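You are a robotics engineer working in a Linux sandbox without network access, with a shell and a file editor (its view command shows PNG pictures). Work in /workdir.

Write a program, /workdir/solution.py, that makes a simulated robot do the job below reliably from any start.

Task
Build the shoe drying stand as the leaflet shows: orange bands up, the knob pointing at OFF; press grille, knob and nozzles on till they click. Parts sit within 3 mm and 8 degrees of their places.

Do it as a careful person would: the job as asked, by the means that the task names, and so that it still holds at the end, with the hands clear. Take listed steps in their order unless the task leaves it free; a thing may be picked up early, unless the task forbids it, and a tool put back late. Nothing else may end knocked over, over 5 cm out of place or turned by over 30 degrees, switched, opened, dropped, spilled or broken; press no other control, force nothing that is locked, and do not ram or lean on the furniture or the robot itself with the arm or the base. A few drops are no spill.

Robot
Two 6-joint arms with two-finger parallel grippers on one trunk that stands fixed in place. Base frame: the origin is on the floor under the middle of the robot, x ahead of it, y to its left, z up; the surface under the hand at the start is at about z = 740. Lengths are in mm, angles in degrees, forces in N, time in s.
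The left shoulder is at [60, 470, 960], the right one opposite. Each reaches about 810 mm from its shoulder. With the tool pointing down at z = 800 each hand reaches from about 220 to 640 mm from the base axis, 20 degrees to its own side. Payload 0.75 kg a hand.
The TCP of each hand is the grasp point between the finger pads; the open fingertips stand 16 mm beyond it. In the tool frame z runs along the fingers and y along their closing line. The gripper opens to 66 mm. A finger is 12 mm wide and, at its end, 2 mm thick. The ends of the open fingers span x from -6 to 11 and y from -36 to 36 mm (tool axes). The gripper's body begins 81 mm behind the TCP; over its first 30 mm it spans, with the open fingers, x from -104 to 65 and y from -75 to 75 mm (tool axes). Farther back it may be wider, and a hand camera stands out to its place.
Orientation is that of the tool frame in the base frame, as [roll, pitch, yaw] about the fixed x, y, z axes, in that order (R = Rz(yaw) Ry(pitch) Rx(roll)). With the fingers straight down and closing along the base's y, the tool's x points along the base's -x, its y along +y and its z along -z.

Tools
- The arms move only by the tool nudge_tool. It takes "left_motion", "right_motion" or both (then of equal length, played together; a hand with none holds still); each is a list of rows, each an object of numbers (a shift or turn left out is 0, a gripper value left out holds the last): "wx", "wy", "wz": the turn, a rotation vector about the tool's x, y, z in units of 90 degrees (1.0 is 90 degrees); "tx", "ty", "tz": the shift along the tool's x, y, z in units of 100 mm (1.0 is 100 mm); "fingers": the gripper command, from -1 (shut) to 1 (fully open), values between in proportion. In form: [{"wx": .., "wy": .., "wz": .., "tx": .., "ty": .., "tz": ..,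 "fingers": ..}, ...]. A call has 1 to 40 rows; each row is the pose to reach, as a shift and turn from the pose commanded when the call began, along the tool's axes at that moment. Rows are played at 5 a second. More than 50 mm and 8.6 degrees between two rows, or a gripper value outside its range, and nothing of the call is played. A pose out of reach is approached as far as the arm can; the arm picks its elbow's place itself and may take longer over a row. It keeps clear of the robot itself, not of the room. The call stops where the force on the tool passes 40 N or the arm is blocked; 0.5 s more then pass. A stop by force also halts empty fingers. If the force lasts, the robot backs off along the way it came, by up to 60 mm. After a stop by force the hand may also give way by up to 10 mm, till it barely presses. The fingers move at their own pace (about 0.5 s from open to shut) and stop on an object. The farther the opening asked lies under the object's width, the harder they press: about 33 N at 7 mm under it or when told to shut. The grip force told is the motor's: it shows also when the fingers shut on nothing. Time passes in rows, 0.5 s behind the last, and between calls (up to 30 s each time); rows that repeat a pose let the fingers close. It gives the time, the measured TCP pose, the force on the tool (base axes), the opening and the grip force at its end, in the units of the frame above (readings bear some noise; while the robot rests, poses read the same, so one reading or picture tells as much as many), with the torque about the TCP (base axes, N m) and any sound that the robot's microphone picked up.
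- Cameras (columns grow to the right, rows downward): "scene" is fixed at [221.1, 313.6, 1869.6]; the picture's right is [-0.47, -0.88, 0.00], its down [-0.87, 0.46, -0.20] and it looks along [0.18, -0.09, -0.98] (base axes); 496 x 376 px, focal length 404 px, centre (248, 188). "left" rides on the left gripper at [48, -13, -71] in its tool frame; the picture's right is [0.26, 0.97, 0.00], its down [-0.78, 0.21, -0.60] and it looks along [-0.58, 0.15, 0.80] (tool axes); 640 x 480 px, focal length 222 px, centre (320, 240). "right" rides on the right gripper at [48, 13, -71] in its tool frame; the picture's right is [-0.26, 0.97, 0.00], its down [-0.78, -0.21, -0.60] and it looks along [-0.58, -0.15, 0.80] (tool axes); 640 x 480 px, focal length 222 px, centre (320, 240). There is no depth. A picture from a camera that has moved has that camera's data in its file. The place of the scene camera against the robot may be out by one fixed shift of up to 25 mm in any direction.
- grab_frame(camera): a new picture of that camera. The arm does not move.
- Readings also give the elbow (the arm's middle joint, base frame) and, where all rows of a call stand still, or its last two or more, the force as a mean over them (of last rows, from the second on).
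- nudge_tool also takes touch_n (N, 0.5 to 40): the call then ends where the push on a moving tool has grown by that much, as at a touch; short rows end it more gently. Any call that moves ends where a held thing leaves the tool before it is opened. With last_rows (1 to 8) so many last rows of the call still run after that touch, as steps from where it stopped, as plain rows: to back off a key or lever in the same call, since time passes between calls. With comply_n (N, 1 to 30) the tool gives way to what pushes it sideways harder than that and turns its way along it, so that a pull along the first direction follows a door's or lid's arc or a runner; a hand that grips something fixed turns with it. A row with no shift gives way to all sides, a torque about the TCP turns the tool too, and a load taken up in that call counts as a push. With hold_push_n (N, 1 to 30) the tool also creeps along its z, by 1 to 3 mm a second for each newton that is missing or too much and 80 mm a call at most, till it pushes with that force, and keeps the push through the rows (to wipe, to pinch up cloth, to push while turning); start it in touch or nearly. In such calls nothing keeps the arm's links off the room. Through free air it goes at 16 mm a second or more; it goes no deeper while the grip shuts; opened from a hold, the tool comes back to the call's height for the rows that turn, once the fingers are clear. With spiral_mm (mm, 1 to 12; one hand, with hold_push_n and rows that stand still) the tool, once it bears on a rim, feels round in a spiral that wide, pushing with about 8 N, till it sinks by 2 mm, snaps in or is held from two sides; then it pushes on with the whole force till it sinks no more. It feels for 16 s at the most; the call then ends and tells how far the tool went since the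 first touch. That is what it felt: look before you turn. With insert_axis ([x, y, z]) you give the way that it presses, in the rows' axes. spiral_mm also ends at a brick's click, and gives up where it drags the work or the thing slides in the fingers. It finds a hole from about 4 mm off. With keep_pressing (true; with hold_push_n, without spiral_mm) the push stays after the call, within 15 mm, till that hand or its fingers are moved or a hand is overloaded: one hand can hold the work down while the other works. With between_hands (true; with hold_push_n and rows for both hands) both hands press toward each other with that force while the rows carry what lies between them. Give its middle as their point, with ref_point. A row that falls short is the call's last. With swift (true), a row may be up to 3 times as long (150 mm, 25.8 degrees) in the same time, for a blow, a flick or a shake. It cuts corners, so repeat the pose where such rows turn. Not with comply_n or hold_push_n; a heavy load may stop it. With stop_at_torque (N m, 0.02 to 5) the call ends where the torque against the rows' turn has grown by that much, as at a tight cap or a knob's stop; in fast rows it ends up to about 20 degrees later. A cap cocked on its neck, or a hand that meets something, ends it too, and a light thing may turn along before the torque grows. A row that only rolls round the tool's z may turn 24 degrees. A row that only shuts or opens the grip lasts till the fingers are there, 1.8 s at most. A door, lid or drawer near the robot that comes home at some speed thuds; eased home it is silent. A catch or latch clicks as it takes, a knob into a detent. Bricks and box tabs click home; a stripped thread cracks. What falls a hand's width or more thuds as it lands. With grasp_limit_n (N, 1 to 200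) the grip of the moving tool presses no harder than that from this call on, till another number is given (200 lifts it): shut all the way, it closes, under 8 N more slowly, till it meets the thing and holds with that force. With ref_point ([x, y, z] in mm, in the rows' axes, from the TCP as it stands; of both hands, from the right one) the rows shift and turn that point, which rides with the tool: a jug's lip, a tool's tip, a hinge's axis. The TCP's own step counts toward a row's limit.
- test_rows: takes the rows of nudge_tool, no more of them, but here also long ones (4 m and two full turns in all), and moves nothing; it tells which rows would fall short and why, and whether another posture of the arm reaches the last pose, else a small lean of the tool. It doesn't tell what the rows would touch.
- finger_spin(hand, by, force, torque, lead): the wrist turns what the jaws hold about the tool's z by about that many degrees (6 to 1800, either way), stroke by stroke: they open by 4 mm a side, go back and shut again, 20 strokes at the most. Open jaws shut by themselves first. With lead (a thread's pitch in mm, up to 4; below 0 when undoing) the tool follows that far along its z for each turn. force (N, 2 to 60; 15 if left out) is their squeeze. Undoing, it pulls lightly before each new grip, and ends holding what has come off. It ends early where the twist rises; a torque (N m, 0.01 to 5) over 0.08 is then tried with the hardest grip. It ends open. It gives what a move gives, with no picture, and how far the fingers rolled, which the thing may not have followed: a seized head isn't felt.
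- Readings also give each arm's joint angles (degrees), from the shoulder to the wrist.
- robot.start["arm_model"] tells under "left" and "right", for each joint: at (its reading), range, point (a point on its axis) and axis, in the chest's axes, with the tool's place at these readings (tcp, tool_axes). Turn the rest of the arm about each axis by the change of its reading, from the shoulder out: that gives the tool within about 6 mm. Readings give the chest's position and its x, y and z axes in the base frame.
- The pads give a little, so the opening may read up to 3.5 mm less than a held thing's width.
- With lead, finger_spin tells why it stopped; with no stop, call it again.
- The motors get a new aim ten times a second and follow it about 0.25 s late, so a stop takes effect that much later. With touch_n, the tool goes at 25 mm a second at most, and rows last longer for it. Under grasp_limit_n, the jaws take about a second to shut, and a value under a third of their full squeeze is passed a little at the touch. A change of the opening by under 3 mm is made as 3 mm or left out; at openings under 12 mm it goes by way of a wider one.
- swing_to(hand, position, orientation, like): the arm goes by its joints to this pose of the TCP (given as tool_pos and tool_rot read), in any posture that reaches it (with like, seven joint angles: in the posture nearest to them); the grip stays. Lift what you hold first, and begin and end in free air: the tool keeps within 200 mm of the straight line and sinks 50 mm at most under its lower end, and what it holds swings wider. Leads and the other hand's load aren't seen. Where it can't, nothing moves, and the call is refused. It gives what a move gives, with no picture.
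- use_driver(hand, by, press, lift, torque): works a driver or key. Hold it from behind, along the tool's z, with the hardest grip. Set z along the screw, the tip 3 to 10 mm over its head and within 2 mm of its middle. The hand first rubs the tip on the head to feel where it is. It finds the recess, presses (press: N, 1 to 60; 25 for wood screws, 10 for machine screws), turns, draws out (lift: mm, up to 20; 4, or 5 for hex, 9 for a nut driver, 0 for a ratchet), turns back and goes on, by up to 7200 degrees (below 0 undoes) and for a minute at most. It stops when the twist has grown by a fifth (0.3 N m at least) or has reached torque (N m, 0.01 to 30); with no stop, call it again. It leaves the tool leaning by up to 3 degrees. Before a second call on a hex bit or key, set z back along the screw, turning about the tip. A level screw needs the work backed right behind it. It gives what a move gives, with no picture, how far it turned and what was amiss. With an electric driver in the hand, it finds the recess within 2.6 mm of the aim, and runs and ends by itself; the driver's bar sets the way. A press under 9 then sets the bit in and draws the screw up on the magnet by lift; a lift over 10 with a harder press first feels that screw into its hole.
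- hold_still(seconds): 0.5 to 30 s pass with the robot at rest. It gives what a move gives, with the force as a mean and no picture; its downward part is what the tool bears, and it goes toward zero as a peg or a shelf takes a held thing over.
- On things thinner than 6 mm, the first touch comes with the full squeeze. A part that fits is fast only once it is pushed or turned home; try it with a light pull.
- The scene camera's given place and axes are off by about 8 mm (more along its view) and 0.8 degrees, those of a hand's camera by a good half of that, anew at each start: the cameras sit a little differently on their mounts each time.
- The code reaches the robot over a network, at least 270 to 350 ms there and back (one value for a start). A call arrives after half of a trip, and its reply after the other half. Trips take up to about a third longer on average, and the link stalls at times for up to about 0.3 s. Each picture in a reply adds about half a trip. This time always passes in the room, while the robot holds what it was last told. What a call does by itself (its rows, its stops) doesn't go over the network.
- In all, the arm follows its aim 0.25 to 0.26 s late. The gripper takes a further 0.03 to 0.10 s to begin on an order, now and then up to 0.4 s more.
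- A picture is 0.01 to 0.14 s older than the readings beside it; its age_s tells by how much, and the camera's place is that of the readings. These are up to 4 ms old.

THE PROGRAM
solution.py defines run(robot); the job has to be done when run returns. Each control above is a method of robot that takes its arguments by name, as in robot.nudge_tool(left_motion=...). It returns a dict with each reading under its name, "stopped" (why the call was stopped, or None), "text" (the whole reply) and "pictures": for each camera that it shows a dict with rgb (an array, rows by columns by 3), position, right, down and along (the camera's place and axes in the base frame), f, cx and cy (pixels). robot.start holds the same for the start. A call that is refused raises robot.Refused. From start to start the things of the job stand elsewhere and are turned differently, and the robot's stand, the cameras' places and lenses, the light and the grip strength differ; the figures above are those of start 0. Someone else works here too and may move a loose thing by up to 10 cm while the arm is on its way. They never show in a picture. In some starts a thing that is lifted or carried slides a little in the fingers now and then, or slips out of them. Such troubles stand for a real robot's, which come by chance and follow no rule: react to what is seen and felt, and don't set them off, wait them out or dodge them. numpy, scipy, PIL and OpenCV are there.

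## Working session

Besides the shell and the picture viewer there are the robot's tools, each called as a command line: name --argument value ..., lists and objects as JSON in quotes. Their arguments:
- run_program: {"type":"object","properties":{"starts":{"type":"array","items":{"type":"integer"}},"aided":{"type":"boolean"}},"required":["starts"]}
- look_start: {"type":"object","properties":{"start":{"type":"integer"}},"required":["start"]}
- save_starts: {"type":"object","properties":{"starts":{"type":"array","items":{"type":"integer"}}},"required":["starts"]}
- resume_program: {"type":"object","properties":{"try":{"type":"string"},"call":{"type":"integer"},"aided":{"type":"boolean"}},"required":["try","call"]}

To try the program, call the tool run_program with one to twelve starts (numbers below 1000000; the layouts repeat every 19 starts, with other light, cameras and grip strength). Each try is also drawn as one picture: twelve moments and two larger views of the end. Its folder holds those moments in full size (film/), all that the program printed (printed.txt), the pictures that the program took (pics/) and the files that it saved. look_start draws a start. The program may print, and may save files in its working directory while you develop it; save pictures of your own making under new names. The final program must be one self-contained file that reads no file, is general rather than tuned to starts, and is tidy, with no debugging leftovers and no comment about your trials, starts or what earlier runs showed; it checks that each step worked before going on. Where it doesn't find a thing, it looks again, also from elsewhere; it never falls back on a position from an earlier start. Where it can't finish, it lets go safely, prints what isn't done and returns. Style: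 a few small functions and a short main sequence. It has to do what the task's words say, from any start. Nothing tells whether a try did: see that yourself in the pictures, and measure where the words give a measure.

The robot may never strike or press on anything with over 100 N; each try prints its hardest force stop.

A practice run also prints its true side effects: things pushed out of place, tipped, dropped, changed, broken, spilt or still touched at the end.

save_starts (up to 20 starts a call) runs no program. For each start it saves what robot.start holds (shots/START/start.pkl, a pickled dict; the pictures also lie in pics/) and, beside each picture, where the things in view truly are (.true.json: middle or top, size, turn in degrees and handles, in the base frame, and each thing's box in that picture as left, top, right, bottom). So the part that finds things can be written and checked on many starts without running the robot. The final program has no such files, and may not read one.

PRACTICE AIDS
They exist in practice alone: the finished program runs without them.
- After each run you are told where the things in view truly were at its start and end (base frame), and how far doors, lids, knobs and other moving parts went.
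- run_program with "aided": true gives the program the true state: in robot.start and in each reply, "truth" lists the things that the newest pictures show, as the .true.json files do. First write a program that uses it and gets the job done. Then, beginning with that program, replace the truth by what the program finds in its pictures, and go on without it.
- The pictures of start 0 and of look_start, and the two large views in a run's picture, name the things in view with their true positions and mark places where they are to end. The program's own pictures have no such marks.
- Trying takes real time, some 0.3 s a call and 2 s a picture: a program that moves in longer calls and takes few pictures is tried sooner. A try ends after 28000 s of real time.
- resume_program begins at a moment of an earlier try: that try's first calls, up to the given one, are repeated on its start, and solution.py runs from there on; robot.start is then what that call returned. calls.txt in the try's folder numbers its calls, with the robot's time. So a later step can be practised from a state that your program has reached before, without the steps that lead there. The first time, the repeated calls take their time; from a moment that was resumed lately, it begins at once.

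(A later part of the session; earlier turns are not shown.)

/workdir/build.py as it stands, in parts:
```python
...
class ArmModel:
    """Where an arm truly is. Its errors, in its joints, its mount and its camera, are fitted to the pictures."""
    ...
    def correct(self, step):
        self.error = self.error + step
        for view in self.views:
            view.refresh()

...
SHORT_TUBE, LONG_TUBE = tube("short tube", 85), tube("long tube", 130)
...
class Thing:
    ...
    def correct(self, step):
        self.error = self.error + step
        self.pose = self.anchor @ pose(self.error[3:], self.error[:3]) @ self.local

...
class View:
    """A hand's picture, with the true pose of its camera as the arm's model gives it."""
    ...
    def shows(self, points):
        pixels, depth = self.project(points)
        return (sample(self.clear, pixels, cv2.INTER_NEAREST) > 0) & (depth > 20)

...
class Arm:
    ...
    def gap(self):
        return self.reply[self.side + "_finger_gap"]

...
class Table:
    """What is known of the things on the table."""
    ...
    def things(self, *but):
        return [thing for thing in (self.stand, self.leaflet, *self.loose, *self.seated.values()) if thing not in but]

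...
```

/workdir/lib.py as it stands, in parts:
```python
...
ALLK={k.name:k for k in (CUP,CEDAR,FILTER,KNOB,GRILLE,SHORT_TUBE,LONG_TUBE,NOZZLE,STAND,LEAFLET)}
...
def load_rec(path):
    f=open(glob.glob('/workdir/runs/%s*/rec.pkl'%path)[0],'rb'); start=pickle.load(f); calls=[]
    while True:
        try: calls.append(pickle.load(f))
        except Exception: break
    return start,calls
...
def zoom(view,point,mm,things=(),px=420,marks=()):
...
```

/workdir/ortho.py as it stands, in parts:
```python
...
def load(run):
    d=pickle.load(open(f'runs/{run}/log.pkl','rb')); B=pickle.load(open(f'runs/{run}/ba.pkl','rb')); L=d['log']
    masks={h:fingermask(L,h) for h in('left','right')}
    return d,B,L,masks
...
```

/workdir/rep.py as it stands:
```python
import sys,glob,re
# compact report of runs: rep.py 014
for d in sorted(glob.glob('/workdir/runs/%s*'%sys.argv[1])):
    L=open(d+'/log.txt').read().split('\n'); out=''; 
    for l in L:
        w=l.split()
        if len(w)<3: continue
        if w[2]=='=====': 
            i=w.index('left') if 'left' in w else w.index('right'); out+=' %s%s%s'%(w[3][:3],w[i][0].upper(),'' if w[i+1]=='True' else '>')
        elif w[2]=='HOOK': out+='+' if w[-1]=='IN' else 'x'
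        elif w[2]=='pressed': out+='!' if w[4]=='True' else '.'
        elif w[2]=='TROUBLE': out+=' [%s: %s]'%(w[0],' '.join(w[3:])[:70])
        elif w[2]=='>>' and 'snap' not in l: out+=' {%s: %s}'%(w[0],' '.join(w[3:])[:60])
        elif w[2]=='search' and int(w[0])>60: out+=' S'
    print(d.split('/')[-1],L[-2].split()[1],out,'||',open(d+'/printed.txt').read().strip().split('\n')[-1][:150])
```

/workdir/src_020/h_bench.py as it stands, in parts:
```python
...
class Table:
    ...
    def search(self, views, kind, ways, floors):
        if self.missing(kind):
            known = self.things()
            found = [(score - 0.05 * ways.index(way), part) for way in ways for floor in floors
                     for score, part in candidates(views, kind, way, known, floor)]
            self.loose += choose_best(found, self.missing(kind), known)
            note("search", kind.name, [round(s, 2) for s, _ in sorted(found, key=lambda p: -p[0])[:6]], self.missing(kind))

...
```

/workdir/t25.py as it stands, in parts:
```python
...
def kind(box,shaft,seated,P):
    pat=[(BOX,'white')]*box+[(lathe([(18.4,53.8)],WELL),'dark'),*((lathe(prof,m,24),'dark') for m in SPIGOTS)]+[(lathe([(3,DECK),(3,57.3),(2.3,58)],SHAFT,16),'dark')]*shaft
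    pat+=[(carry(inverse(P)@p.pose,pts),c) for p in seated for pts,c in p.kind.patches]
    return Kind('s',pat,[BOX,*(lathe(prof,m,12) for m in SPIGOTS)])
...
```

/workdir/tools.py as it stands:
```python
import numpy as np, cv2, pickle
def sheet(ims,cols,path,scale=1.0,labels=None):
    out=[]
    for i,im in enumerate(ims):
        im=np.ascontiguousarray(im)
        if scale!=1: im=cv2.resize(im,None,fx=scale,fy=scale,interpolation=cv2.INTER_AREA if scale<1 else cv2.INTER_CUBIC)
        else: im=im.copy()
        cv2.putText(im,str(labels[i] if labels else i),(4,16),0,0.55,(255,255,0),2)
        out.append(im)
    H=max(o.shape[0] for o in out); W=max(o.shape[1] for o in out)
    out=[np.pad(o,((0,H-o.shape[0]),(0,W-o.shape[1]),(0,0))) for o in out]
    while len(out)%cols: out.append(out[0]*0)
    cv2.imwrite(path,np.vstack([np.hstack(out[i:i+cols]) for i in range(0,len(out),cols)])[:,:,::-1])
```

```bash
cd /workdir; cp solution.py keep_020.py; python rep.py 020 | cut -c1-1500
```

```text
020_start19 t1711  filL+. griL+.! knoL+.! driL+. driL+. driL+. driL+. shoL+. shoL+. lonL+. lonL+. cedL+. cedL+. cedL+. cedR> cedLxxxxxxx [358: the cedar insert does not go in] cedL+. nozL+..... nozL {463: left hand out of reach, approached as far as the arm can: ro} [463: the left arm was stopped: out of reach] {464: left hand out of reach, approached as far as the arm can: ro} {466: left hand out of reach, approached as far as the arm can: ro} {469: left hand out of reach, approached as far as the arm can: ro} {470: left hand out of reach, approached as far as the arm can: ro} {471: left hand out of reach, approached as far as the arm can: ro} nozL [506: the nozzle is not where it was] S nozL [547: the nozzle is not where it was] {558: heard: thud} S nozL! nozL> {611: the left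 wrist leant on something, up to 4 N} {612: the left wrist leant on something, up to 4 N} nozL+! nozL+! nozR+.! || The stand is built.
020_start22 t1146  filL+. griL+.! knoL+.! driL+. driL [123: the drip cup is not where it was] S driL+. driL+. driR> driL+. shoL+. shoL+. lonL+. lonL+. cedL+. cedL+. cedL+. cedR> cedL+. nozL+! nozL+.! nozL+! nozL> nozL+.! || The stand is built.
020_start26 t1066  filL+. griL+.! knoL+..! driL+. driL+. driL+. driR> driL+. shoL+. shoL+. lonL+. lonR+. cedL+. cedL+. cedR> cedL+. cedR> cedL+. nozL+.! nozL> nozL+.! nozL+.! nozR+.! || The stand is built.
020_start28 t1994  filL+. griL+.! knoR> knoL+! driL+. driL+. driR> driL+. driL+. shoL [201: the short tube is not where it was] S S shoL [245: the short tube is not where it was] S shoL [289: the short tube is not where it was] S shoL+. shoL [346: the short tube is not where it was] S shoL [390: the short tube is not where it was] S shoL [434: the short tube is not where it was] S shoL [478: the short tube is not where it was] S shoL [522: the short tube is not where it was] S shoL [562: the short tube is not where it was] S shoL [606: the short tube is not where it was] S shoL [650: the short tube is not where it was] || Stopped: a short tube could not be fitted. Not fitted: short tube, long tube, long tube, cedar insert, cedar insert, cedar insert, cedar insert, nozzl
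020_start29 t3254  filL+. griL+.! knoL+.! driL+. driL [118: the drip cup is not where it was] S driL+. driL+. driL {204: heard: thud | stopped in row 15 (left hand): the held thing } [204: the left arm was stopped: stopped in row 15 (left hand): the held thin] S driL+. shoR> shoL+. shoL+. lonL+. lonL+. cedL+. cedL+. cedL+. cedL+. nozR+.! nozR> nozL [460: the nozzle is not where it was] S nozR> nozL+..... S nozL> {589: heard: thud} {590: heard: thud} nozL [593: the nozzle is not where it was] S nozL.! S nozR> [691: the nozzle is not where it was] S nozLx+.! S S [830: no nozzle is in sight] S [872: no nozzle is in sight] S [914: no nozzle is in sight] S [956: no nozzle is in sight] S [994: no nozzle is in sight] S [1036: no nozzle is in sight] S [1078: no nozzle is in sight] S [1116: no nozzle is in sight] || Stopped: a nozzle could not be fitted. Not fitted: nozzle.
020_start35 t1070  filL+. griL+! knoL+! driL+. driL+. driR> driL+. driR+. shoL+. shoL+. lonL+... lonR+. cedLx+... cedL+. cedL+. cedR+. nozL+! nozL+! nozR+.! nozR> nozR+.! || The stand is built.
```

```bash
cd /workdir; grep -n "===== short" runs/020_start28/log.txt | head -3; awk '/===== short/{f=1} f' runs/020_start28/log.txt | head -70 | cut -c1-170
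```

```text
101:198 t499 ===== short tube left True 1.82 33.00 33.00
109:242 t626 ===== short tube left True 5.75 0.00 90.00
116:286 t788 ===== short tube left True 3.03 45.00 45.00
198 t499 ===== short tube left True 1.82 33.00 33.00
201 t511 refit [-0.   -0.33  0.1 ] 0.15
201 t511 TROUBLE the short tube is not where it was
242 t626 base again 0.43 0.43 [0.48 0.54]
242 t626 stand [ 0.13 -0.65  0.  ] 0.66
242 t626 on seat [ 0.12  0.08  0.05 -0.   -0.02 -0.02 -0.06 -0.09] [1.34 0.5  1.52]
242 t626 search nozzle [np.float64(0.79), np.float64(0.39), np.float64(0.34), np.float64(0.34), np.float64(0.29), np.float64(0.29)] 0
242 t626 search short tube [np.float64(0.43), np.float64(0.37), np.float64(0.35), np.float64(0.3), np.float64(0.24), np.float64(0.21)] 0
242 t626 ===== short tube left True 5.75 0.00 90.00
245 t669 refit [-0.37  0.49  2.69] 0.08
245 t669 TROUBLE the short tube is not where it was
286 t788 base again 0.48 0.48 [ 0.14 -0.01]
286 t788 stand [-0.04  0.08  0.15] 0.70
286 t788 on seat [ 0.18  0.18  0.1   0.07  0.02  0.04 -0.03 -0.05] [ 1.3  -0.2   1.71]
286 t788 search short tube [np.float64(0.44), np.float64(0.43), np.float64(0.43), np.float64(0.41), np.float64(0.3), np.float64(0.28)] 0
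286 t788 ===== short tube left True 3.03 45.00 45.00
289 t817 refit [-1.32 -1.29 -0.62] 0.05
289 t817 TROUBLE the short tube is not where it was
326 t930 base again 0.44 0.44 [0.13 0.28]
326 t930 stand [ 0.03 -0.05 -0.09] 0.68
326 t930 on seat [ 0.04  0.   -0.06 -0.06 -0.08 -0.06 -0.09 -0.14] [ 0.89 -0.04  1.13]
326 t930 search short tube [np.float64(0.49), np.float64(0.44), np.float64(0.44), np.float64(0.42), np.float64(0.41), np.float64(0.41)] 0
326 t930 ===== short tube left True 0.00 0.00 0.00
329 t956 refit [-0.    0.21  0.52] 0.51
331 t959 refit [-0.   -0.1   0.17] 0.60
333 t963 closed [0.32 0.08 0.28] 29.20
333 t963 tilt 0 0.00 40.00
335 t966 in hand [ 0.05  0.78 -0.15] [-0.18  0.54  0.76] 0.75 0 0
335 t966 stand [ 0.14  0.33 -0.08] 0.68
338 t974 HOOK short tube 0 [3.7 0.9 6. ] [-0.  -0.4 -2.6] [ 0.4 -0.4 -7.2] IN
339 t976 down 0.18
341 t980 pressed 5 False 0.18
344 t984 on seat [0.79 0.77 0.52 0.33 0.28 0.22 0.1  0.03] [0.19 0.65 0.6 ]
344 t984 ===== short tube left True 24.73 37.99 57.00
346 t996 refit [ 0.62 -0.81  0.99] 0.03
346 t996 TROUBLE the short tube is not where it was
387 t1112 base again 0.42 0.44 [-0.02  0.56]
387 t1112 stand [-0.19 -0.5   0.08] 0.64
387 t1112 on seat [ 0.04  0.01 -0.03 -0.07 -0.08 -0.11 -0.13 -0.12] [0.36 0.17 1.26]
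387 t1112 search short tube [np.float64(0.49), np.float64(0.46), np.float64(0.45), np.float64(0.42), np.float64(0.38), np.float64(0.31)] 0
387 t1112 ===== short tube left True 0.00 0.00 0.00
390 t1137 refit [0. 0. 0.] -0.00
390 t1137 TROUBLE the short tube is not where it was
431 t1251 base again 0.08 0.45 [-47.97  -0.79]
431 t1251 stand [ 0.02  0.07 -0.14] 0.68
431 t1251 on seat [ 0.02 -0.   -0.03 -0.1  -0.1  -0.12 -0.14 -0.17] [0.79 0.31 0.54]
431 t1251 search short tube [np.float64(0.51), np.float64(0.47), np.float64(0.46), np.float64(0.44), np.float64(0.41), np.float64(0.4)] 0
431 t1251 ===== short tube left True 3.59 60.00 30.00
434 t1276 refit [-1.87  1.46 -0.46] 0.03
434 t1276 TROUBLE the short tube is not where it was
475 t1392 base again 0.42 0.41 [ 0.2  -0.13]
475 t1392 stand [-0.03  0.08  0.11] 0.66
475 t1392 on seat [ 0.04  0.   -0.03 -0.1  -0.1  -0.14 -0.18 -0.18] [1.08 0.53 2.79]
475 t1392 search short tube [np.float64(0.48), np.float64(0.44), np.float64(0.43), np.float64(0.38), np.float64(0.26), np.float64(0.22)] 0
475 t1392 ===== short tube left True 2.73 60.00 30.00
478 t1418 refit [0. 0. 0.] 0.03
478 t1418 TROUBLE the short tube is not where it was
519 t1534 base again 0.49 0.49 [0.08 0.04]
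519 t1534 stand [ 0.01 -0.1  -0.02] 0.69
519 t1534 on seat [ 0.04 -0.   -0.04 -0.08 -0.1  -0.11 -0.14 -0.1 ] [0.51 0.62 1.26]
519 t1534 search short tube [np.float64(0.41), np.float64(0.37), np.float64(0.28), np.float64(0.26), np.float64(0.24), np.float64(0.24)] 0
519 t1534 ===== short tube left True 4.87 27.00 63.00
522 t1558 refit [-3.55 -2.06 -1.  ] 0.04
522 t1558 TROUBLE the short tube is not where it was
559 t1668 base again 0.42 0.44 [-0.05 -0.04]
559 t1668 stand [-0.05  0.2  -0.04] 0.69
559 t1668 on seat [ 0.03  0.01 -0.06 -0.08 -0.11 -0.12 -0.14 -0.17] [0.39 0.23 2.53]
559 t1668 search short tube [np.float64(0.5), np.float64(0.39), np.float64(0.38), np.float64(0.36), np.float64(0.34), np.float64(0.29)] 0
559 t1668 ===== short tube left True 6.58 60.00 30.00
562 t1692 refit [ 0.06  3.73 -0.33] 0.04
```

```bash
cd /workdir; cat lib.py | head -120; ls runs/020_start28 runs/020_start28/pics | head -20; sed -n 1,100p runs/020_start28/log.txt | grep -v "refit\|closed\|tilt\|in hand\|stand\|down\|pressed" | cut -c1-150
```

```text
import os; os.environ['OMP_NUM_THREADS']='1'; os.environ['OPENBLAS_NUM_THREADS']='1'
import glob,pickle,json,time,sys
open('/workdir/build.py','w').write(''.join(open(f).read() for f in sorted(glob.glob('/workdir/%s/*.py'%os.environ.get('SRC','src')))))
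from build import *
from tools import sheet
cv2.setNumThreads(1)
np.set_printoptions(linewidth=220,suppress=True,precision=2)
KINDS={'drip cup':CUP,'short air tube':SHORT_TUBE,'long air tube':LONG_TUBE,'cedar insert':CEDAR,'air filter':FILTER,'air nozzle':NOZZLE,'drying stand base':STAND}
def survey_views(k):
    d=pickle.load(open(glob.glob('/workdir/runs/00[78]_start%d/log.pkl'%k)[0],'rb'))
    rigs={'left':ArmModel(d['start'],'left'),'right':ArmModel(d['start'],'right')}
    return rigs,[View(l['pic'],rigs[l['hand']],66) for l in d['log'][1:]]
def truth(k):
    out={}
    for f in glob.glob('/workdir/shots/%d/pics/000_*.true.json'%k):
        for t in json.load(open(f))['things']:
            kind=KINDS[t['name']]; c=np.array(t['centre'],float)
            if kind is NOZZLE: P=pose((c[0],c[1],TABLE+20.5),(0,0,t['yaw']))@pose(turn=(0,90,0))@pose(-kind.middle)
            else: P=pose((c[0],c[1],TABLE),(0,0,t['yaw']))
            out[tuple(c)]=Thing(kind,P)
    return list(out.values())
def draw(view,things,s=1.0,edges=False,crop=None):
    im=cv2.resize(np.clip(view.rgb,0,255).astype(np.uint8),None,fx=s,fy=s,interpolation=cv2.INTER_CUBIC)
    pt=lambda U:(((U+.5)*s-.5)*16).astype(np.int32)
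    cs=cv2.findContours(view.clear,cv2.RETR_LIST,cv2.CHAIN_APPROX_SIMPLE)[0]
    cv2.polylines(im,[pt(c) for c in cs],True,(255,0,255),1,cv2.LINE_AA,4)
    for t in things:
        if edges:
            S=sight(view,t,2,things)
            if S:
                for u in pt(S.pixels): cv2.circle(im,tuple(map(int,u)),14,(255,0,0),-1,cv2.LINE_AA,4)
        for P,c in t.kind.patches:
            U,z=view.project(carry(t.pose,P))
            if (z>15).sum()>3: cv2.polylines(im,[cv2.convexHull(pt(U[z>15]))],True,(0,255,0),1,cv2.LINE_AA,4)
    if crop: im=im[int(crop[1]*s):int(crop[3]*s),int(crop[0]*s):int(crop[2]*s)]
    return im
ALLK={k.name:k for k in (CUP,CEDAR,FILTER,KNOB,GRILLE,SHORT_TUBE,LONG_TUBE,NOZZLE,STAND,LEAFLET)}
class FakeRobot:
    def __init__(self,k): self.start=pickle.load(open(f'/workdir/shots/{k}/start.pkl','rb'))
def world(k):
    w=pickle.load(open(f'/workdir/worlds/{k}.pkl','rb')); r=FakeRobot(k); arms=[Arm(r,h) for h in('left','right')]
    for a in arms: a.model.correct(w['cal'][a.side])
    return arms,[Thing(ALLK[n],P) for n,P in w['things']]
def load_rec(path):
    f=open(glob.glob('/workdir/runs/%s*/rec.pkl'%path)[0],'rb'); start=pickle.load(f); calls=[]
    while True:
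        try: calls.append(pickle.load(f))
        except Exception: break
    return start,calls
def rec_views(path,k,cal=None):
    """views by call number (1-based) with the world's calibration"""
    start,calls=load_rec(path); arms,T=world(k); models={a.side:a.model for a in arms}; gap={'left':66,'right':66}; V={}
    for i,(n,kw,r) in enumerate(calls,1):
        for h in gap:
            if h+'_finger_gap' in r: gap[h]=r[h+'_finger_gap']
        if n=='grab_frame' and kw['camera']!='scene': h=kw['camera']; V[i]=View(r['pictures'][h],models[h],gap[h])
    return V,T,calls,arms
def zoom(view,point,mm,things=(),px=420,marks=()):
    u,z=view.project(point); r=mm*view.focal/z; s=px/(2*r)
    M=np.array([[s,0,px/2-s*u[0]],[0,s,px/2-s*u[1]]]); im=cv2.warpAffine(np.clip(view.rgb,0,255).astype(np.uint8),M,(px,px),flags=cv2.INTER_CUBIC)
    pt=lambda U:((U@M[:,:2].T+M[:,2])*16).astype(np.int32)
    for t in things:
        for P,c in t.kind.patches:
            U,z=view.project(carry(t.pose,P))
            if (z>15).sum()>3: cv2.polylines(im,[cv2.convexHull(pt(U[z>15]))],True,(0,255,0),1,cv2.LINE_AA,4)
    for P in marks: cv2.polylines(im,[pt(view.project(P)[0])],True,(0,255,255),1,cv2.LINE_AA,4)
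    return im
class Replay:
    """plays back a recorded run to the same program"""
    def __init__(self,path):
        self.start,self.calls=load_rec(path); self.n=0; self.Refused=RuntimeError; self.t=0
    def __getattr__(self,name):
        def call(**kw):
            if name!='grab_frame' and self.calls[self.n][0]=='grab_frame': return self.calls[self.n-1][2]
            while name=='grab_frame' and self.calls[self.n][0]!=name: self.n+=1
            n,k,r=self.calls[self.n]; self.n+=1; self.t=r.get('t',self.t); return r
        return call
import build as _b
_b.note=note=lambda *a: None
def states(run):
    d=pickle.load(open('/tmp/st_%s.pkl'%run,'rb')); start,calls=load_rec(run); M={s:ArmModel(start,s) for s in d['cal']}
    for s in M: M[s].correct(d['cal'][s])
    def view(n,gap=66):
        nm,kw,r=calls[n-1]; return View(r['pictures'][kw['camera']],M[kw['camera']],gap)
    d['survey']=[view(i+1) for i,c in enumerate(calls[:39]) if c[0]=='grab_frame']; d['view']=view; d['calls']=calls
    return d
runs/020_start28:
calls.txt
film
film.png
log.txt
pics
printed.txt
rec.pkl
solution.py

runs/020_start28/pics:
000_left.json
000_left.png
000_right.json
000_right.png
000_scene.json
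000_scene.png
005_left.json
005_left.png
007_left.json
39 t111 search drip cup [np.float64(0.94), np.float64(0.94), np.float64(0.92), np.float64(0.83)] 0
39 t111 search cedar insert [np.float64(0.89), np.float64(0.87), np.float64(0.86), np.float64(0.84), np.float64(0.31), np.float64(0.3)] 0
39 t111 search filter [np.float64(0.91)] 0
39 t111 search knob [np.float64(0.88)] 0
39 t111 search long tube [np.float64(0.84), np.float64(0.84), np.float64(0.66), np.float64(0.28), np.float64(0.15), np.float64(0.14)] 0
39 t111 search nozzle [np.float64(0.88), np.float64(0.84), np.float64(0.76), np.float64(0.7), np.float64(0.3), np.float64(0.26)] 0
39 t111 search short tube [np.float64(0.84), np.float64(0.44), np.float64(0.38), np.float64(0.17), np.float64(0.15), np.float64(0.15)] 0
39 t111 search grille [np.float64(0.85), np.float64(0.5), np.float64(0.44), np.float64(0.33), np.float64(0.22), np.float64(0.19)] 0
39 t111 ===== filter left True 1.39 0.00 0.00
51 t164 HOOK filter 0 [-3.   0.3  7.4] [ 0.7  0.1 -0.5] [ 0.3 -0.3 -7.2] IN
57 t172 on seat [0.68 0.66 0.53] [0.37 0.9  0.1 ]
57 t172 ===== grille left True 0.48 21.00 21.00
71 t203 HOOK grille 0 [5.5 0.8 6.4] [-0.4 -0.7  1.3] [ 0.2 -0.4 -6.5] IN
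75 t211    >> heard: snap
79 t216 on seat [0.85 0.83 0.44] [0.66 0.45 0.34]
79 t216 ===== knob right False 9.38 51.00 51.00
96 t257 rests [-4.05 -0.74  2.98] 0.76
96 t257 ===== knob left True 0.00 0.00 0.00
108 t297 HOOK knob 0 [ 5.5 -0.2  6.3] [ 0.7 -0.8 -3.2] [ 0.6 -0.6 -7.2] IN
110 t301    >> heard: snap
114 t307 on seat [0.7  0.72 0.41 0.27] [0.98 2.56 1.76]
114 t307 ===== drip cup left True 0.01 0.00 0.00
125 t335 HOOK drip cup 0 [2.9 0.4 9. ] [-0.7 -0.2 -2.1] [ 0.2  0.4 -7.2] IN
131 t345 on seat [0.83 0.81 0.58 0.38 0.24 0.25 0.25 0.23 0.16] [ 0.57 -0.96  0.56]
131 t345 ===== drip cup left True 0.06 0.00 0.00
143 t370 HOOK drip cup 0 [3.9 1.2 6.8] [-0.9 -0.4 -0.5] [ 0.  -0.2 -6.2] IN
149 t380 on seat [0.83 0.81 0.55 0.34 0.23 0.21 0.22 0.19 0.09] [ 0.19 -1.12  0.79]
149 t380 ===== drip cup right False 3.16 42.00 42.00
162 t414 rests [ 2.14  0.32 -0.8 ] 0.86
162 t414 ===== drip cup left True 0.15 12.00 12.00
175 t454 HOOK drip cup 0 [ 4.3 -0.2  4.4] [-1.1  0.  -1.2] [ 0.1  0.2 -5.8] IN
181 t465 on seat [0.82 0.8  0.55 0.35 0.28 0.27 0.23 0.2  0.02] [ 0.33 -1.16  0.87]
181 t465 ===== drip cup left True 2.25 42.00 42.00
192 t489 HOOK drip cup 0 [3.6 1.2 6.1] [-0.6 -0.2 -1.2] [-0.   0.3 -7.4] IN
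198 t499 on seat [0.81 0.78 0.5  0.34 0.27 0.25 0.21 0.17 0.1 ] [ 0.49 -1.25  0.32]
```

View /workdir/runs/020_start28/film.png

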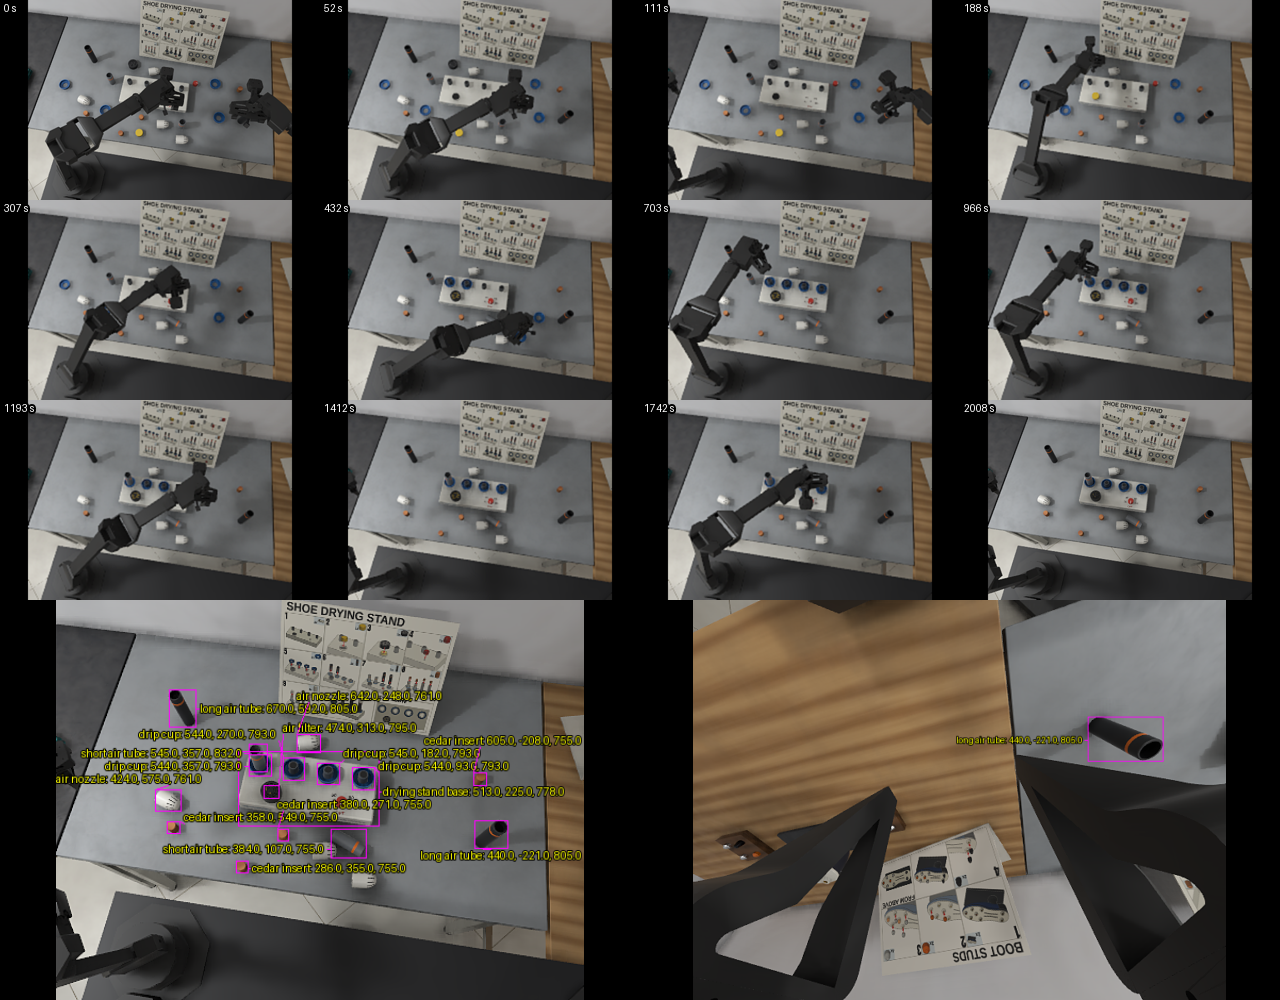

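```bash
cd /workdir; cat t22.py; cat tools.py | head -30; ls runs/020_start28/film; sed -n 196,246p runs/020_start28/calls.txt | cut -c1-100
```

```text
# replay a run and store views (with calibration), stand pose, held pose at each refit
from lib import *
import build as B
run,nmax=sys.argv[1],int(sys.argv[2]); rep=Replay(run)
if run.startswith('015'): exec(open('dev/e6.py').read().split('def run')[0],B.__dict__)
old=B.Table.refit_stand; out=[]
def refit(self,views,seat,*a):
    old(self,views,seat,*a)
    arm=next((x for x in b.arms if x.held),None)
    if arm: out.append(dict(seat=SEATS.index(seat),n=rep.n,side=arm.side,gap=arm.gap,stand=self.stand.pose,held=(arm.held.kind.name,arm.tool@arm.grip),tool=arm.tool,seated=[(p.kind.name,p.pose) for p in self.seated.values()]))
    if rep.n>nmax: raise KeyboardInterrupt
B.Table.refit_stand=refit
b=B.Builder(rep); b.survey(); P0=b.table.stand.pose; loose=[(p.kind.name,p.pose) for p in b.table.things(b.table.stand)]
try:
    for s in (SEATS[1:3] if run.startswith('015') else SEATS): b.mount(s)
except BaseException as e: print('end',rep.n,repr(e)[:80])
pickle.dump(dict(cal={a.side:a.model.error for a in b.arms},P0=P0,loose=loose,out=out),open('/tmp/st_%s.pkl'%run,'wb'))
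import numpy as np, cv2, pickle
def sheet(ims,cols,path,scale=1.0,labels=None):
    out=[]
    for i,im in enumerate(ims):
        im=np.ascontiguousarray(im)
        if scale!=1: im=cv2.resize(im,None,fx=scale,fy=scale,interpolation=cv2.INTER_AREA if scale<1 else cv2.INTER_CUBIC)
        else: im=im.copy()
        cv2.putText(im,str(labels[i] if labels else i),(4,16),0,0.55,(255,255,0),2)
        out.append(im)
    H=max(o.shape[0] for o in out); W=max(o.shape[1] for o in out)
    out=[np.pad(o,((0,H-o.shape[0]),(0,W-o.shape[1]),(0,0))) for o in out]
    while len(out)%cols: out.append(out[0]*0)
    cv2.imwrite(path,np.vstack([np.hstack(out[i:i+cols]) for i in range(0,len(out),cols)])[:,:,::-1])
00_0s.png
01_52s.png
02_111s.png
03_188s.png
04_307s.png
05_432s.png
06_703s.png
07_966s.png
08_1193s.png
09_1412s.png
10_1742s.png
11_2008s.png
196 497.1 s nudge_tool
197 499.1 s nudge_tool
198 499.5 s grab_frame
199 509.6 s nudge_tool
200 511.0 s nudge_tool
201 511.4 s grab_frame
202 512.8 s nudge_tool
203 515.5 s nudge_tool
204 516.5 s nudge_tool
205 517.5 s nudge_tool
206 522.0 s nudge_tool
207 522.4 s grab_frame
208 526.3 s nudge_tool
209 526.6 s grab_frame
210 533.0 s nudge_tool
211 533.3 s grab_frame
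212 541.0 s nudge_tool
213 541.4 s grab_frame
214 548.5 s nudge_tool
215 548.9 s grab_frame
216 552.3 s nudge_tool
217 552.6 s grab_frame
218 559.9 s nudge_tool
219 560.2 s grab_frame
220 567.7 s nudge_tool
221 568.1 s grab_frame
222 573.3 s nudge_tool
223 573.7 s grab_frame
224 580.4 s nudge_tool
225 583.8 s nudge_tool
226 584.2 s grab_frame
227 588.0 s nudge_tool
228 588.4 s grab_frame
229 595.2 s nudge_tool
230 595.6 s grab_frame
231 599.6 s nudge_tool
232 599.9 s grab_frame
233 607.6 s nudge_tool
234 608.0 s grab_frame
235 611.6 s nudge_tool
236 612.0 s grab_frame
237 614.6 s nudge_tool
238 615.0 s grab_frame
239 620.8 s nudge_tool
240 621.2 s grab_frame
241 626.5 s nudge_tool
242 626.8 s grab_frame
243 661.6 s nudge_tool
244 669.1 s nudge_tool
245 669.5 s grab_frame
246 671.7 s nudge_tool
```

```bash
cd /workdir; cat >> lib.py <<'EOF'
def surveyed(run):
    """calibration + things after the first survey of a run (cached); views by call number"""
    start,calls=load_rec(run); f='/workdir/worlds/cal_%s.pkl'%run
    M={s:ArmModel(start,s) for s in ('left','right')}; gap={'left':66,'right':66}; G={}
    for i,(n,kw,r) in enumerate(calls,1):
        for h in gap:
            if h+'_finger_gap' in r: gap[h]=r[h+'_finger_gap']
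        if n=='grab_frame': G[i]=gap[kw['camera']]
    def view(n):
        nm,kw,r=calls[n-1]; return View(r['pictures'][kw['camera']],M[kw['camera']],G[n])
    first=sorted(G)[:18]
    if not os.path.exists(f):
        t=Table([view(n) for n in first]); pickle.dump(dict(cal={s:M[s].error for s in M},things=[(x.kind.name,x.pose) for x in t.things()]),open(f,'wb'))
        M={s:ArmModel(start,s) for s in ('left','right')}
    d=pickle.load(open(f,'rb'))
    for s in M: M[s].correct(d['cal'][s])
    class R: pass
    r=R(); r.view=view; r.models=M; r.things=[Thing(ALLK[n],P) for n,P in d['things']]; r.shots=sorted(G); r.first=first; r.calls=calls; r.start=start
    return r
EOF
cat > t43.py <<'EOF'
from lib import *
r=surveyed('020_start28')
T=[t for t in r.things if t.kind is SHORT_TUBE]; print([t.middle for t in T])
p=np.array([369,69,782.]); ims=[];lab=[]
for n in r.shots:
    if n>245: break
    v=r.view(n)
    if v.shows(p[None])[0] and np.linalg.norm(v.eye-p)<380: ims.append(zoom(v,p,100,T if n<40 else (),px=210)); lab.append(n)
sheet(ims,7,'/tmp/a.png',labels=lab)
EOF
rm -f /tmp/a.png; python t43.py
```

```text
[array([555.98, 462.34, 782.5 ]), array([666.91, 565.4 , 782.5 ])]
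```

View /tmp/a.png

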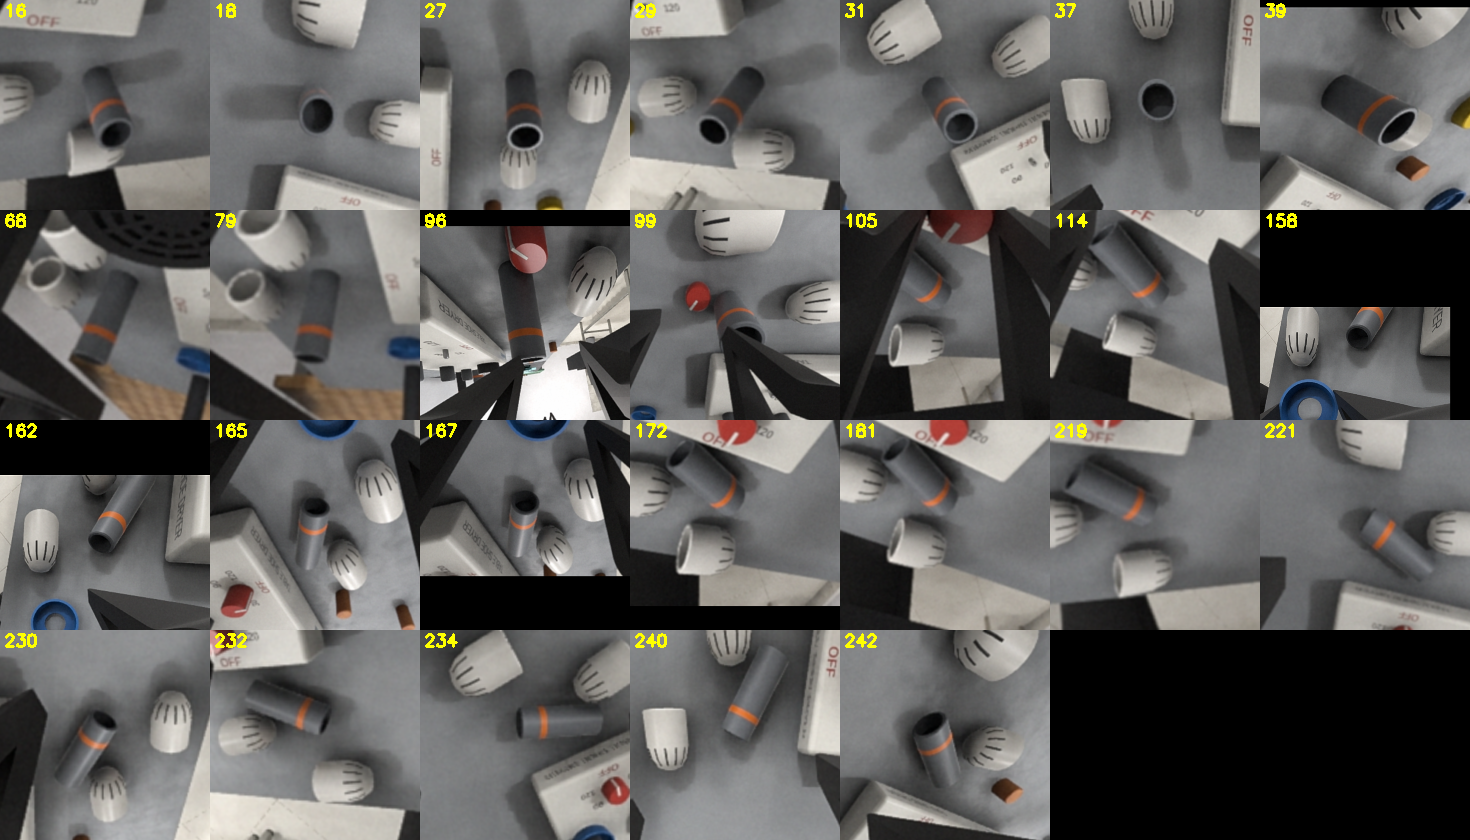

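```bash
cd /workdir; sed -i 's/\[round(s, 2) for s, _ in sorted(found, key=lambda p: -p\[0\])\[:6\]\]/np.array(sorted((s for s, _ in found), reverse=True)[:7])/' src/h_bench.py; sed 's/np.float64//g' runs/020_start29/log.txt | awk '$1>=190 && $1<=250' | cut -c1-160;  echo ...; sed 's/np.float64//g' runs/020_start29/log.txt | awk '$1>=410 && $1<=835' | grep -v "closed\|tilt\|base again" | cut -c1-150
```

```text
190 t512 HOOK drip cup 0 [ 3.7 -0.3  5.8] [-0.5 -0.3 -1.4] [ 0.1 -0.3 -6.8] IN
191 t514 down -0.42
193 t518 pressed 5 False -1.11
196 t521 on seat [0.75 0.73 0.43 0.28 0.22 0.14 0.14 0.15 0.11] [ 1.32 -1.14  0.75]
196 t521 ===== drip cup left True 0.08 0.00 0.00
198 t527 refit [0.   1.01 0.54] 0.87
200 t530 refit [0.   0.28 0.4 ] 0.90
203 t535 closed [ 0.2  -0.27 -0.67] 52.80
203 t535 tilt 0 0.00 14.72
204 t540    >> heard: thud | stopped in row 15 (left hand): the held thing left the tool; the commanded pose is now the measured one
204 t540 TROUBLE the left arm was stopped: stopped in row 15 (left hand): the held thing left the tool; the commanded pose is now the measured one
246 t654 base again 0.55 0.54 [-0.26  0.78]
246 t654 stand [0.02 0.56 0.41] 0.76
246 t654 on seat [ 0.06  0.03  0.01 -0.01 -0.07 -0.08 -0.08 -0.07 -0.1 ] [ 0.84 -0.53  0.4 ]
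246 t654 search drip cup [(0.94), (0.27), (0.23), (0.03), (-0.07)] 0
246 t654 ===== drip cup left True 0.01 0.00 0.00
249 t670 refit [0.   0.84 0.34] 0.87
...
410 t1018 refit [-0.    0.39  0.05] 0.76
414 t1026 in hand [ 0.48  1.86 -0.05] [-0.95 -0.52  2.01] 0.50 6 25
414 t1026 stand [-0.13  0.17  0.08] 0.54
417 t1034 HOOK cedar insert 0 [-4.8  0.5  4.7] [ 1.9 -0.8 -0.5] [ 0.7 -1.4 -8. ] IN
418 t1036 down -0.56
420 t1040 pressed 5 False -1.56
423 t1043 on seat [0.57 0.56 0.13 0.03 0.24] [1.33 0.7  0.22]
423 t1043 ===== nozzle right True 2.72 27.00 63.00
426 t1057 refit [-2.62 -0.71 -0.89] 0.84
428 t1060 refit [ 0.09  0.06 -0.18] 0.77
432 t1071 in hand [-0.37 -0.12  0.11] [ 0.43 -0.95  0.2 ] 0.68 6 25
432 t1071 stand [ 0.15 -1.77 -0.37] 0.60
435 t1083 HOOK nozzle 0 [ 6.8 -2.   2.5] [-5.1  0.2 -1.3] [-0.1 -0.1 -4.2] IN
436 t1084 down 12.51
438 t1088 pressed 16 False 6.48
439 t1091    >> heard: snap
440 t1092 pressed 22 True 0.18
443 t1095 on seat [0.59 0.49 0.48 0.41 0.06 0.01] [ 0.86 -0.46  1.62]
443 t1095 ===== nozzle right False 3.70 33.00 33.00
445 t1105 refit [ 0.76  0.43 -1.04] 0.80
447 t1108 refit [ 0.14 -0.19  0.16] 0.74
451 t1116 in hand [-0.69 -0.39 -0.83] [-0.33 -0.1   0.51] 0.62 6 25
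455 t1124 rests [-6.82 -0.85 -1.24] 0.46
455 t1124 ===== nozzle left True 1.03 33.00 57.00
458 t1140 refit [-2.98 -1.23  0.75] 0.36
460 t1143 refit [ 1.15 -0.26 -0.16] 0.22
460 t1143 TROUBLE the nozzle is not where it was
497 t1256 stand [-0.01  1.31  0.19] 0.55
497 t1256 on seat [ 0.07  0.06  0.03 -0.06 -0.09 -0.05] [ 1.05 -0.47  0.33]
497 t1256 search nozzle [(0.74), (0.37), (0.33), (0.32), (0.32), (0.27)] 0
497 t1256 ===== nozzle right False 2.77 0.00 0.00
499 t1289 refit [-1.96  0.26 -0.12] 0.78
501 t1292 refit [ 0.15 -0.25 -0.15] 0.70
506 t1299 in hand [ 0.9  -1.04  1.31] [-2.22 -0.61  0.54] 0.72 6 25
510 t1307 rests [ 0.42  1.16 -0.05] 0.69
510 t1307 ===== nozzle left True 1.27 27.00 63.00
514 t1329 refit [ 0.44  0.85 -0.41] 0.81
516 t1331 refit [-0.57  0.48  0.56] 0.73
523 t1348 in hand [ 0.96 11.09 -1.77] [ 2.5  -0.02 -2.99] 0.53 6 25
523 t1348 stand [ 0.12  0.32 -1.13] 0.57
526 t1361 HOOK nozzle 0 [ 8.4 -1.  11.2] [-4.4  0.4  1.7] [ 0.3 -0.7 -7.3] IN
527 t1362 down 8.09
529 t1366 pressed 16 False 5.48
531 t1370 pressed 22 False 3.82
533 t1374 pressed 27 False -0.70
535 t1378 pressed 32 False -8.70
537 t1382 pressed 32 False -12.61
540 t1385 on seat [ 0.25  0.29  0.33  0.21  0.09 -0.01] [1.01 7.78 1.18]
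577 t1495 stand [-0.15 -0.7   1.07] 0.45
577 t1495 on seat [0.37 0.36 0.35 0.32 0.26 0.14] [0.75 1.07 0.57]
577 t1495 search nozzle [(0.41), (0.35), (0.31), (0.22), (0.21), (0.21)] 1
577 t1495 ===== nozzle left False 9.69 21.86 9.00
580 t1537 refit [0.21 1.32 0.62] 0.76
582 t1539 refit [-0.81 -0.06 -0.04] 0.74
587 t1552 in hand [ 0.54  1.4  -1.59] [-1.35  0.16  1.45] 0.60 6 25
589 t1558    >> heard: thud
590 t1560    >> heard: thud
591 t1560 rests [-3.93  0.04 -1.22] 0.00
591 t1560 ===== nozzle left True 2.07 18.00 72.00
593 t1566 refit [4.47 1.68 3.1 ] 0.05
593 t1566 TROUBLE the nozzle is not where it was
634 t1682 stand [ 0.03  0.08 -0.12] 0.51
634 t1682 on seat [0.41 0.4  0.34 0.36 0.29 0.09] [ 1.74 -0.11  3.53]
634 t1682 search nozzle [(0.33), (0.32), (0.3), (0.27), (0.27), (0.25)] 1
634 t1682 ===== nozzle left True 0.08 3.53 0.00
637 t1720 refit [-0.    0.7   0.11] 0.39
639 t1723 refit [0.   1.41 0.34] 0.37
645 t1732 down 0.22
647 t1736 pressed 16 False -3.53
648 t1738    >> heard: snap
649 t1740 pressed 22 True -10.08
652 t1743 on seat [0.56 0.55 0.49 0.15 0.08 0.03] [ 0.23 -0.99  1.49]
689 t1854 stand [-0.02  0.01  0.2 ] 0.59
689 t1854 search nozzle [(0.43), (0.38), (0.35), (0.29), (0.29), (0.27)] 0
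689 t1854 ===== nozzle right False 2.53 9.00 9.00
691 t1879 refit [-4.5   1.75 -2.67] -0.07
691 t1879 TROUBLE the nozzle is not where it was
733 t1994 stand [ 0.08 -0.07  0.03] 0.58
733 t1994 on seat [ 0.01 -0.01 -0.03 -0.01 -0.06 -0.09] [ 0.62 -0.11  1.25]
733 t1994 search nozzle [(0.33), (0.27), (0.26), (0.26), (0.24), (0.24)] 1
733 t1994 ===== nozzle left True 0.90 42.00 48.00
736 t2030 refit [1.89 0.3  1.02] 0.71
738 t2033 refit [-0.81  0.72 -0.25] 0.62
742 t2046 in hand [-0.34  4.35  0.12] [ 1.41 -0.2   1.69] 0.49 6 25
742 t2046 stand [-0.28 -0.33 -0.18] 0.60
745 t2057 HOOK nozzle 0 [6.3 1.7 5.5] [-4.4  0.7  4.8] [ 1.9 -1.5  2.1] FAIL
748 t2061 in hand [-1.03 -4.45  0.68] [-0.48 -0.21 -0.27] 0.37 6 25
748 t2061 stand [-0.01  0.06  0.1 ] 0.65
751 t2073 HOOK nozzle 0 [5.5 2.  4.9] [-5.7  1.2 -0.9] [ 0.7  0.7 -3.9] IN
752 t2075 down 8.64
754 t2078 pressed 16 False 5.53
755 t2081    >> heard: snap
756 t2082 pressed 22 True -0.41
759 t2086 on seat [ 0.41  0.42  0.37  0.14  0.06 -0.01] [0.64 2.46 0.24]
792 t2189 stand [ 0.25  0.31 -0.  ] 0.61
792 t2189 search nozzle [(0.36), (0.33), (0.32), (0.32), (0.3), (0.29)] 1
830 t2315 stand [-0.06 -0.05 -0.35] 0.62
830 t2315 on seat [ 0.01 -0.03 -0.07 -0.05 -0.05 -0.07] [ 0.55 -0.94  1.71]
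830 t2315 search nozzle [(0.35), (0.32), (0.31), (0.29), (0.28), (0.26)] 1
830 t2315 TROUBLE no nozzle is in sight
```

```bash
cd /workdir; cat > t44.py <<'EOF'
# t44.py RUN n n n ... : plain pictures
from lib import *
r=surveyed(sys.argv[1]); ns=[int(x) for x in sys.argv[2:]]
ns=[min(s for s in r.shots if s>=n) for n in ns]
sheet([r.calls[n-1][2]['pictures'][r.calls[n-1][1]['camera']]['rgb'].astype(np.uint8) for n in ns],4,'/tmp/a.png',0.56,ns)
EOF
rm -f /tmp/a.png; python t44.py 020_start29 451 455 458 460 516 523 540 580 582 587 591 593 637 639 652 759
```

```text
(no output)
```

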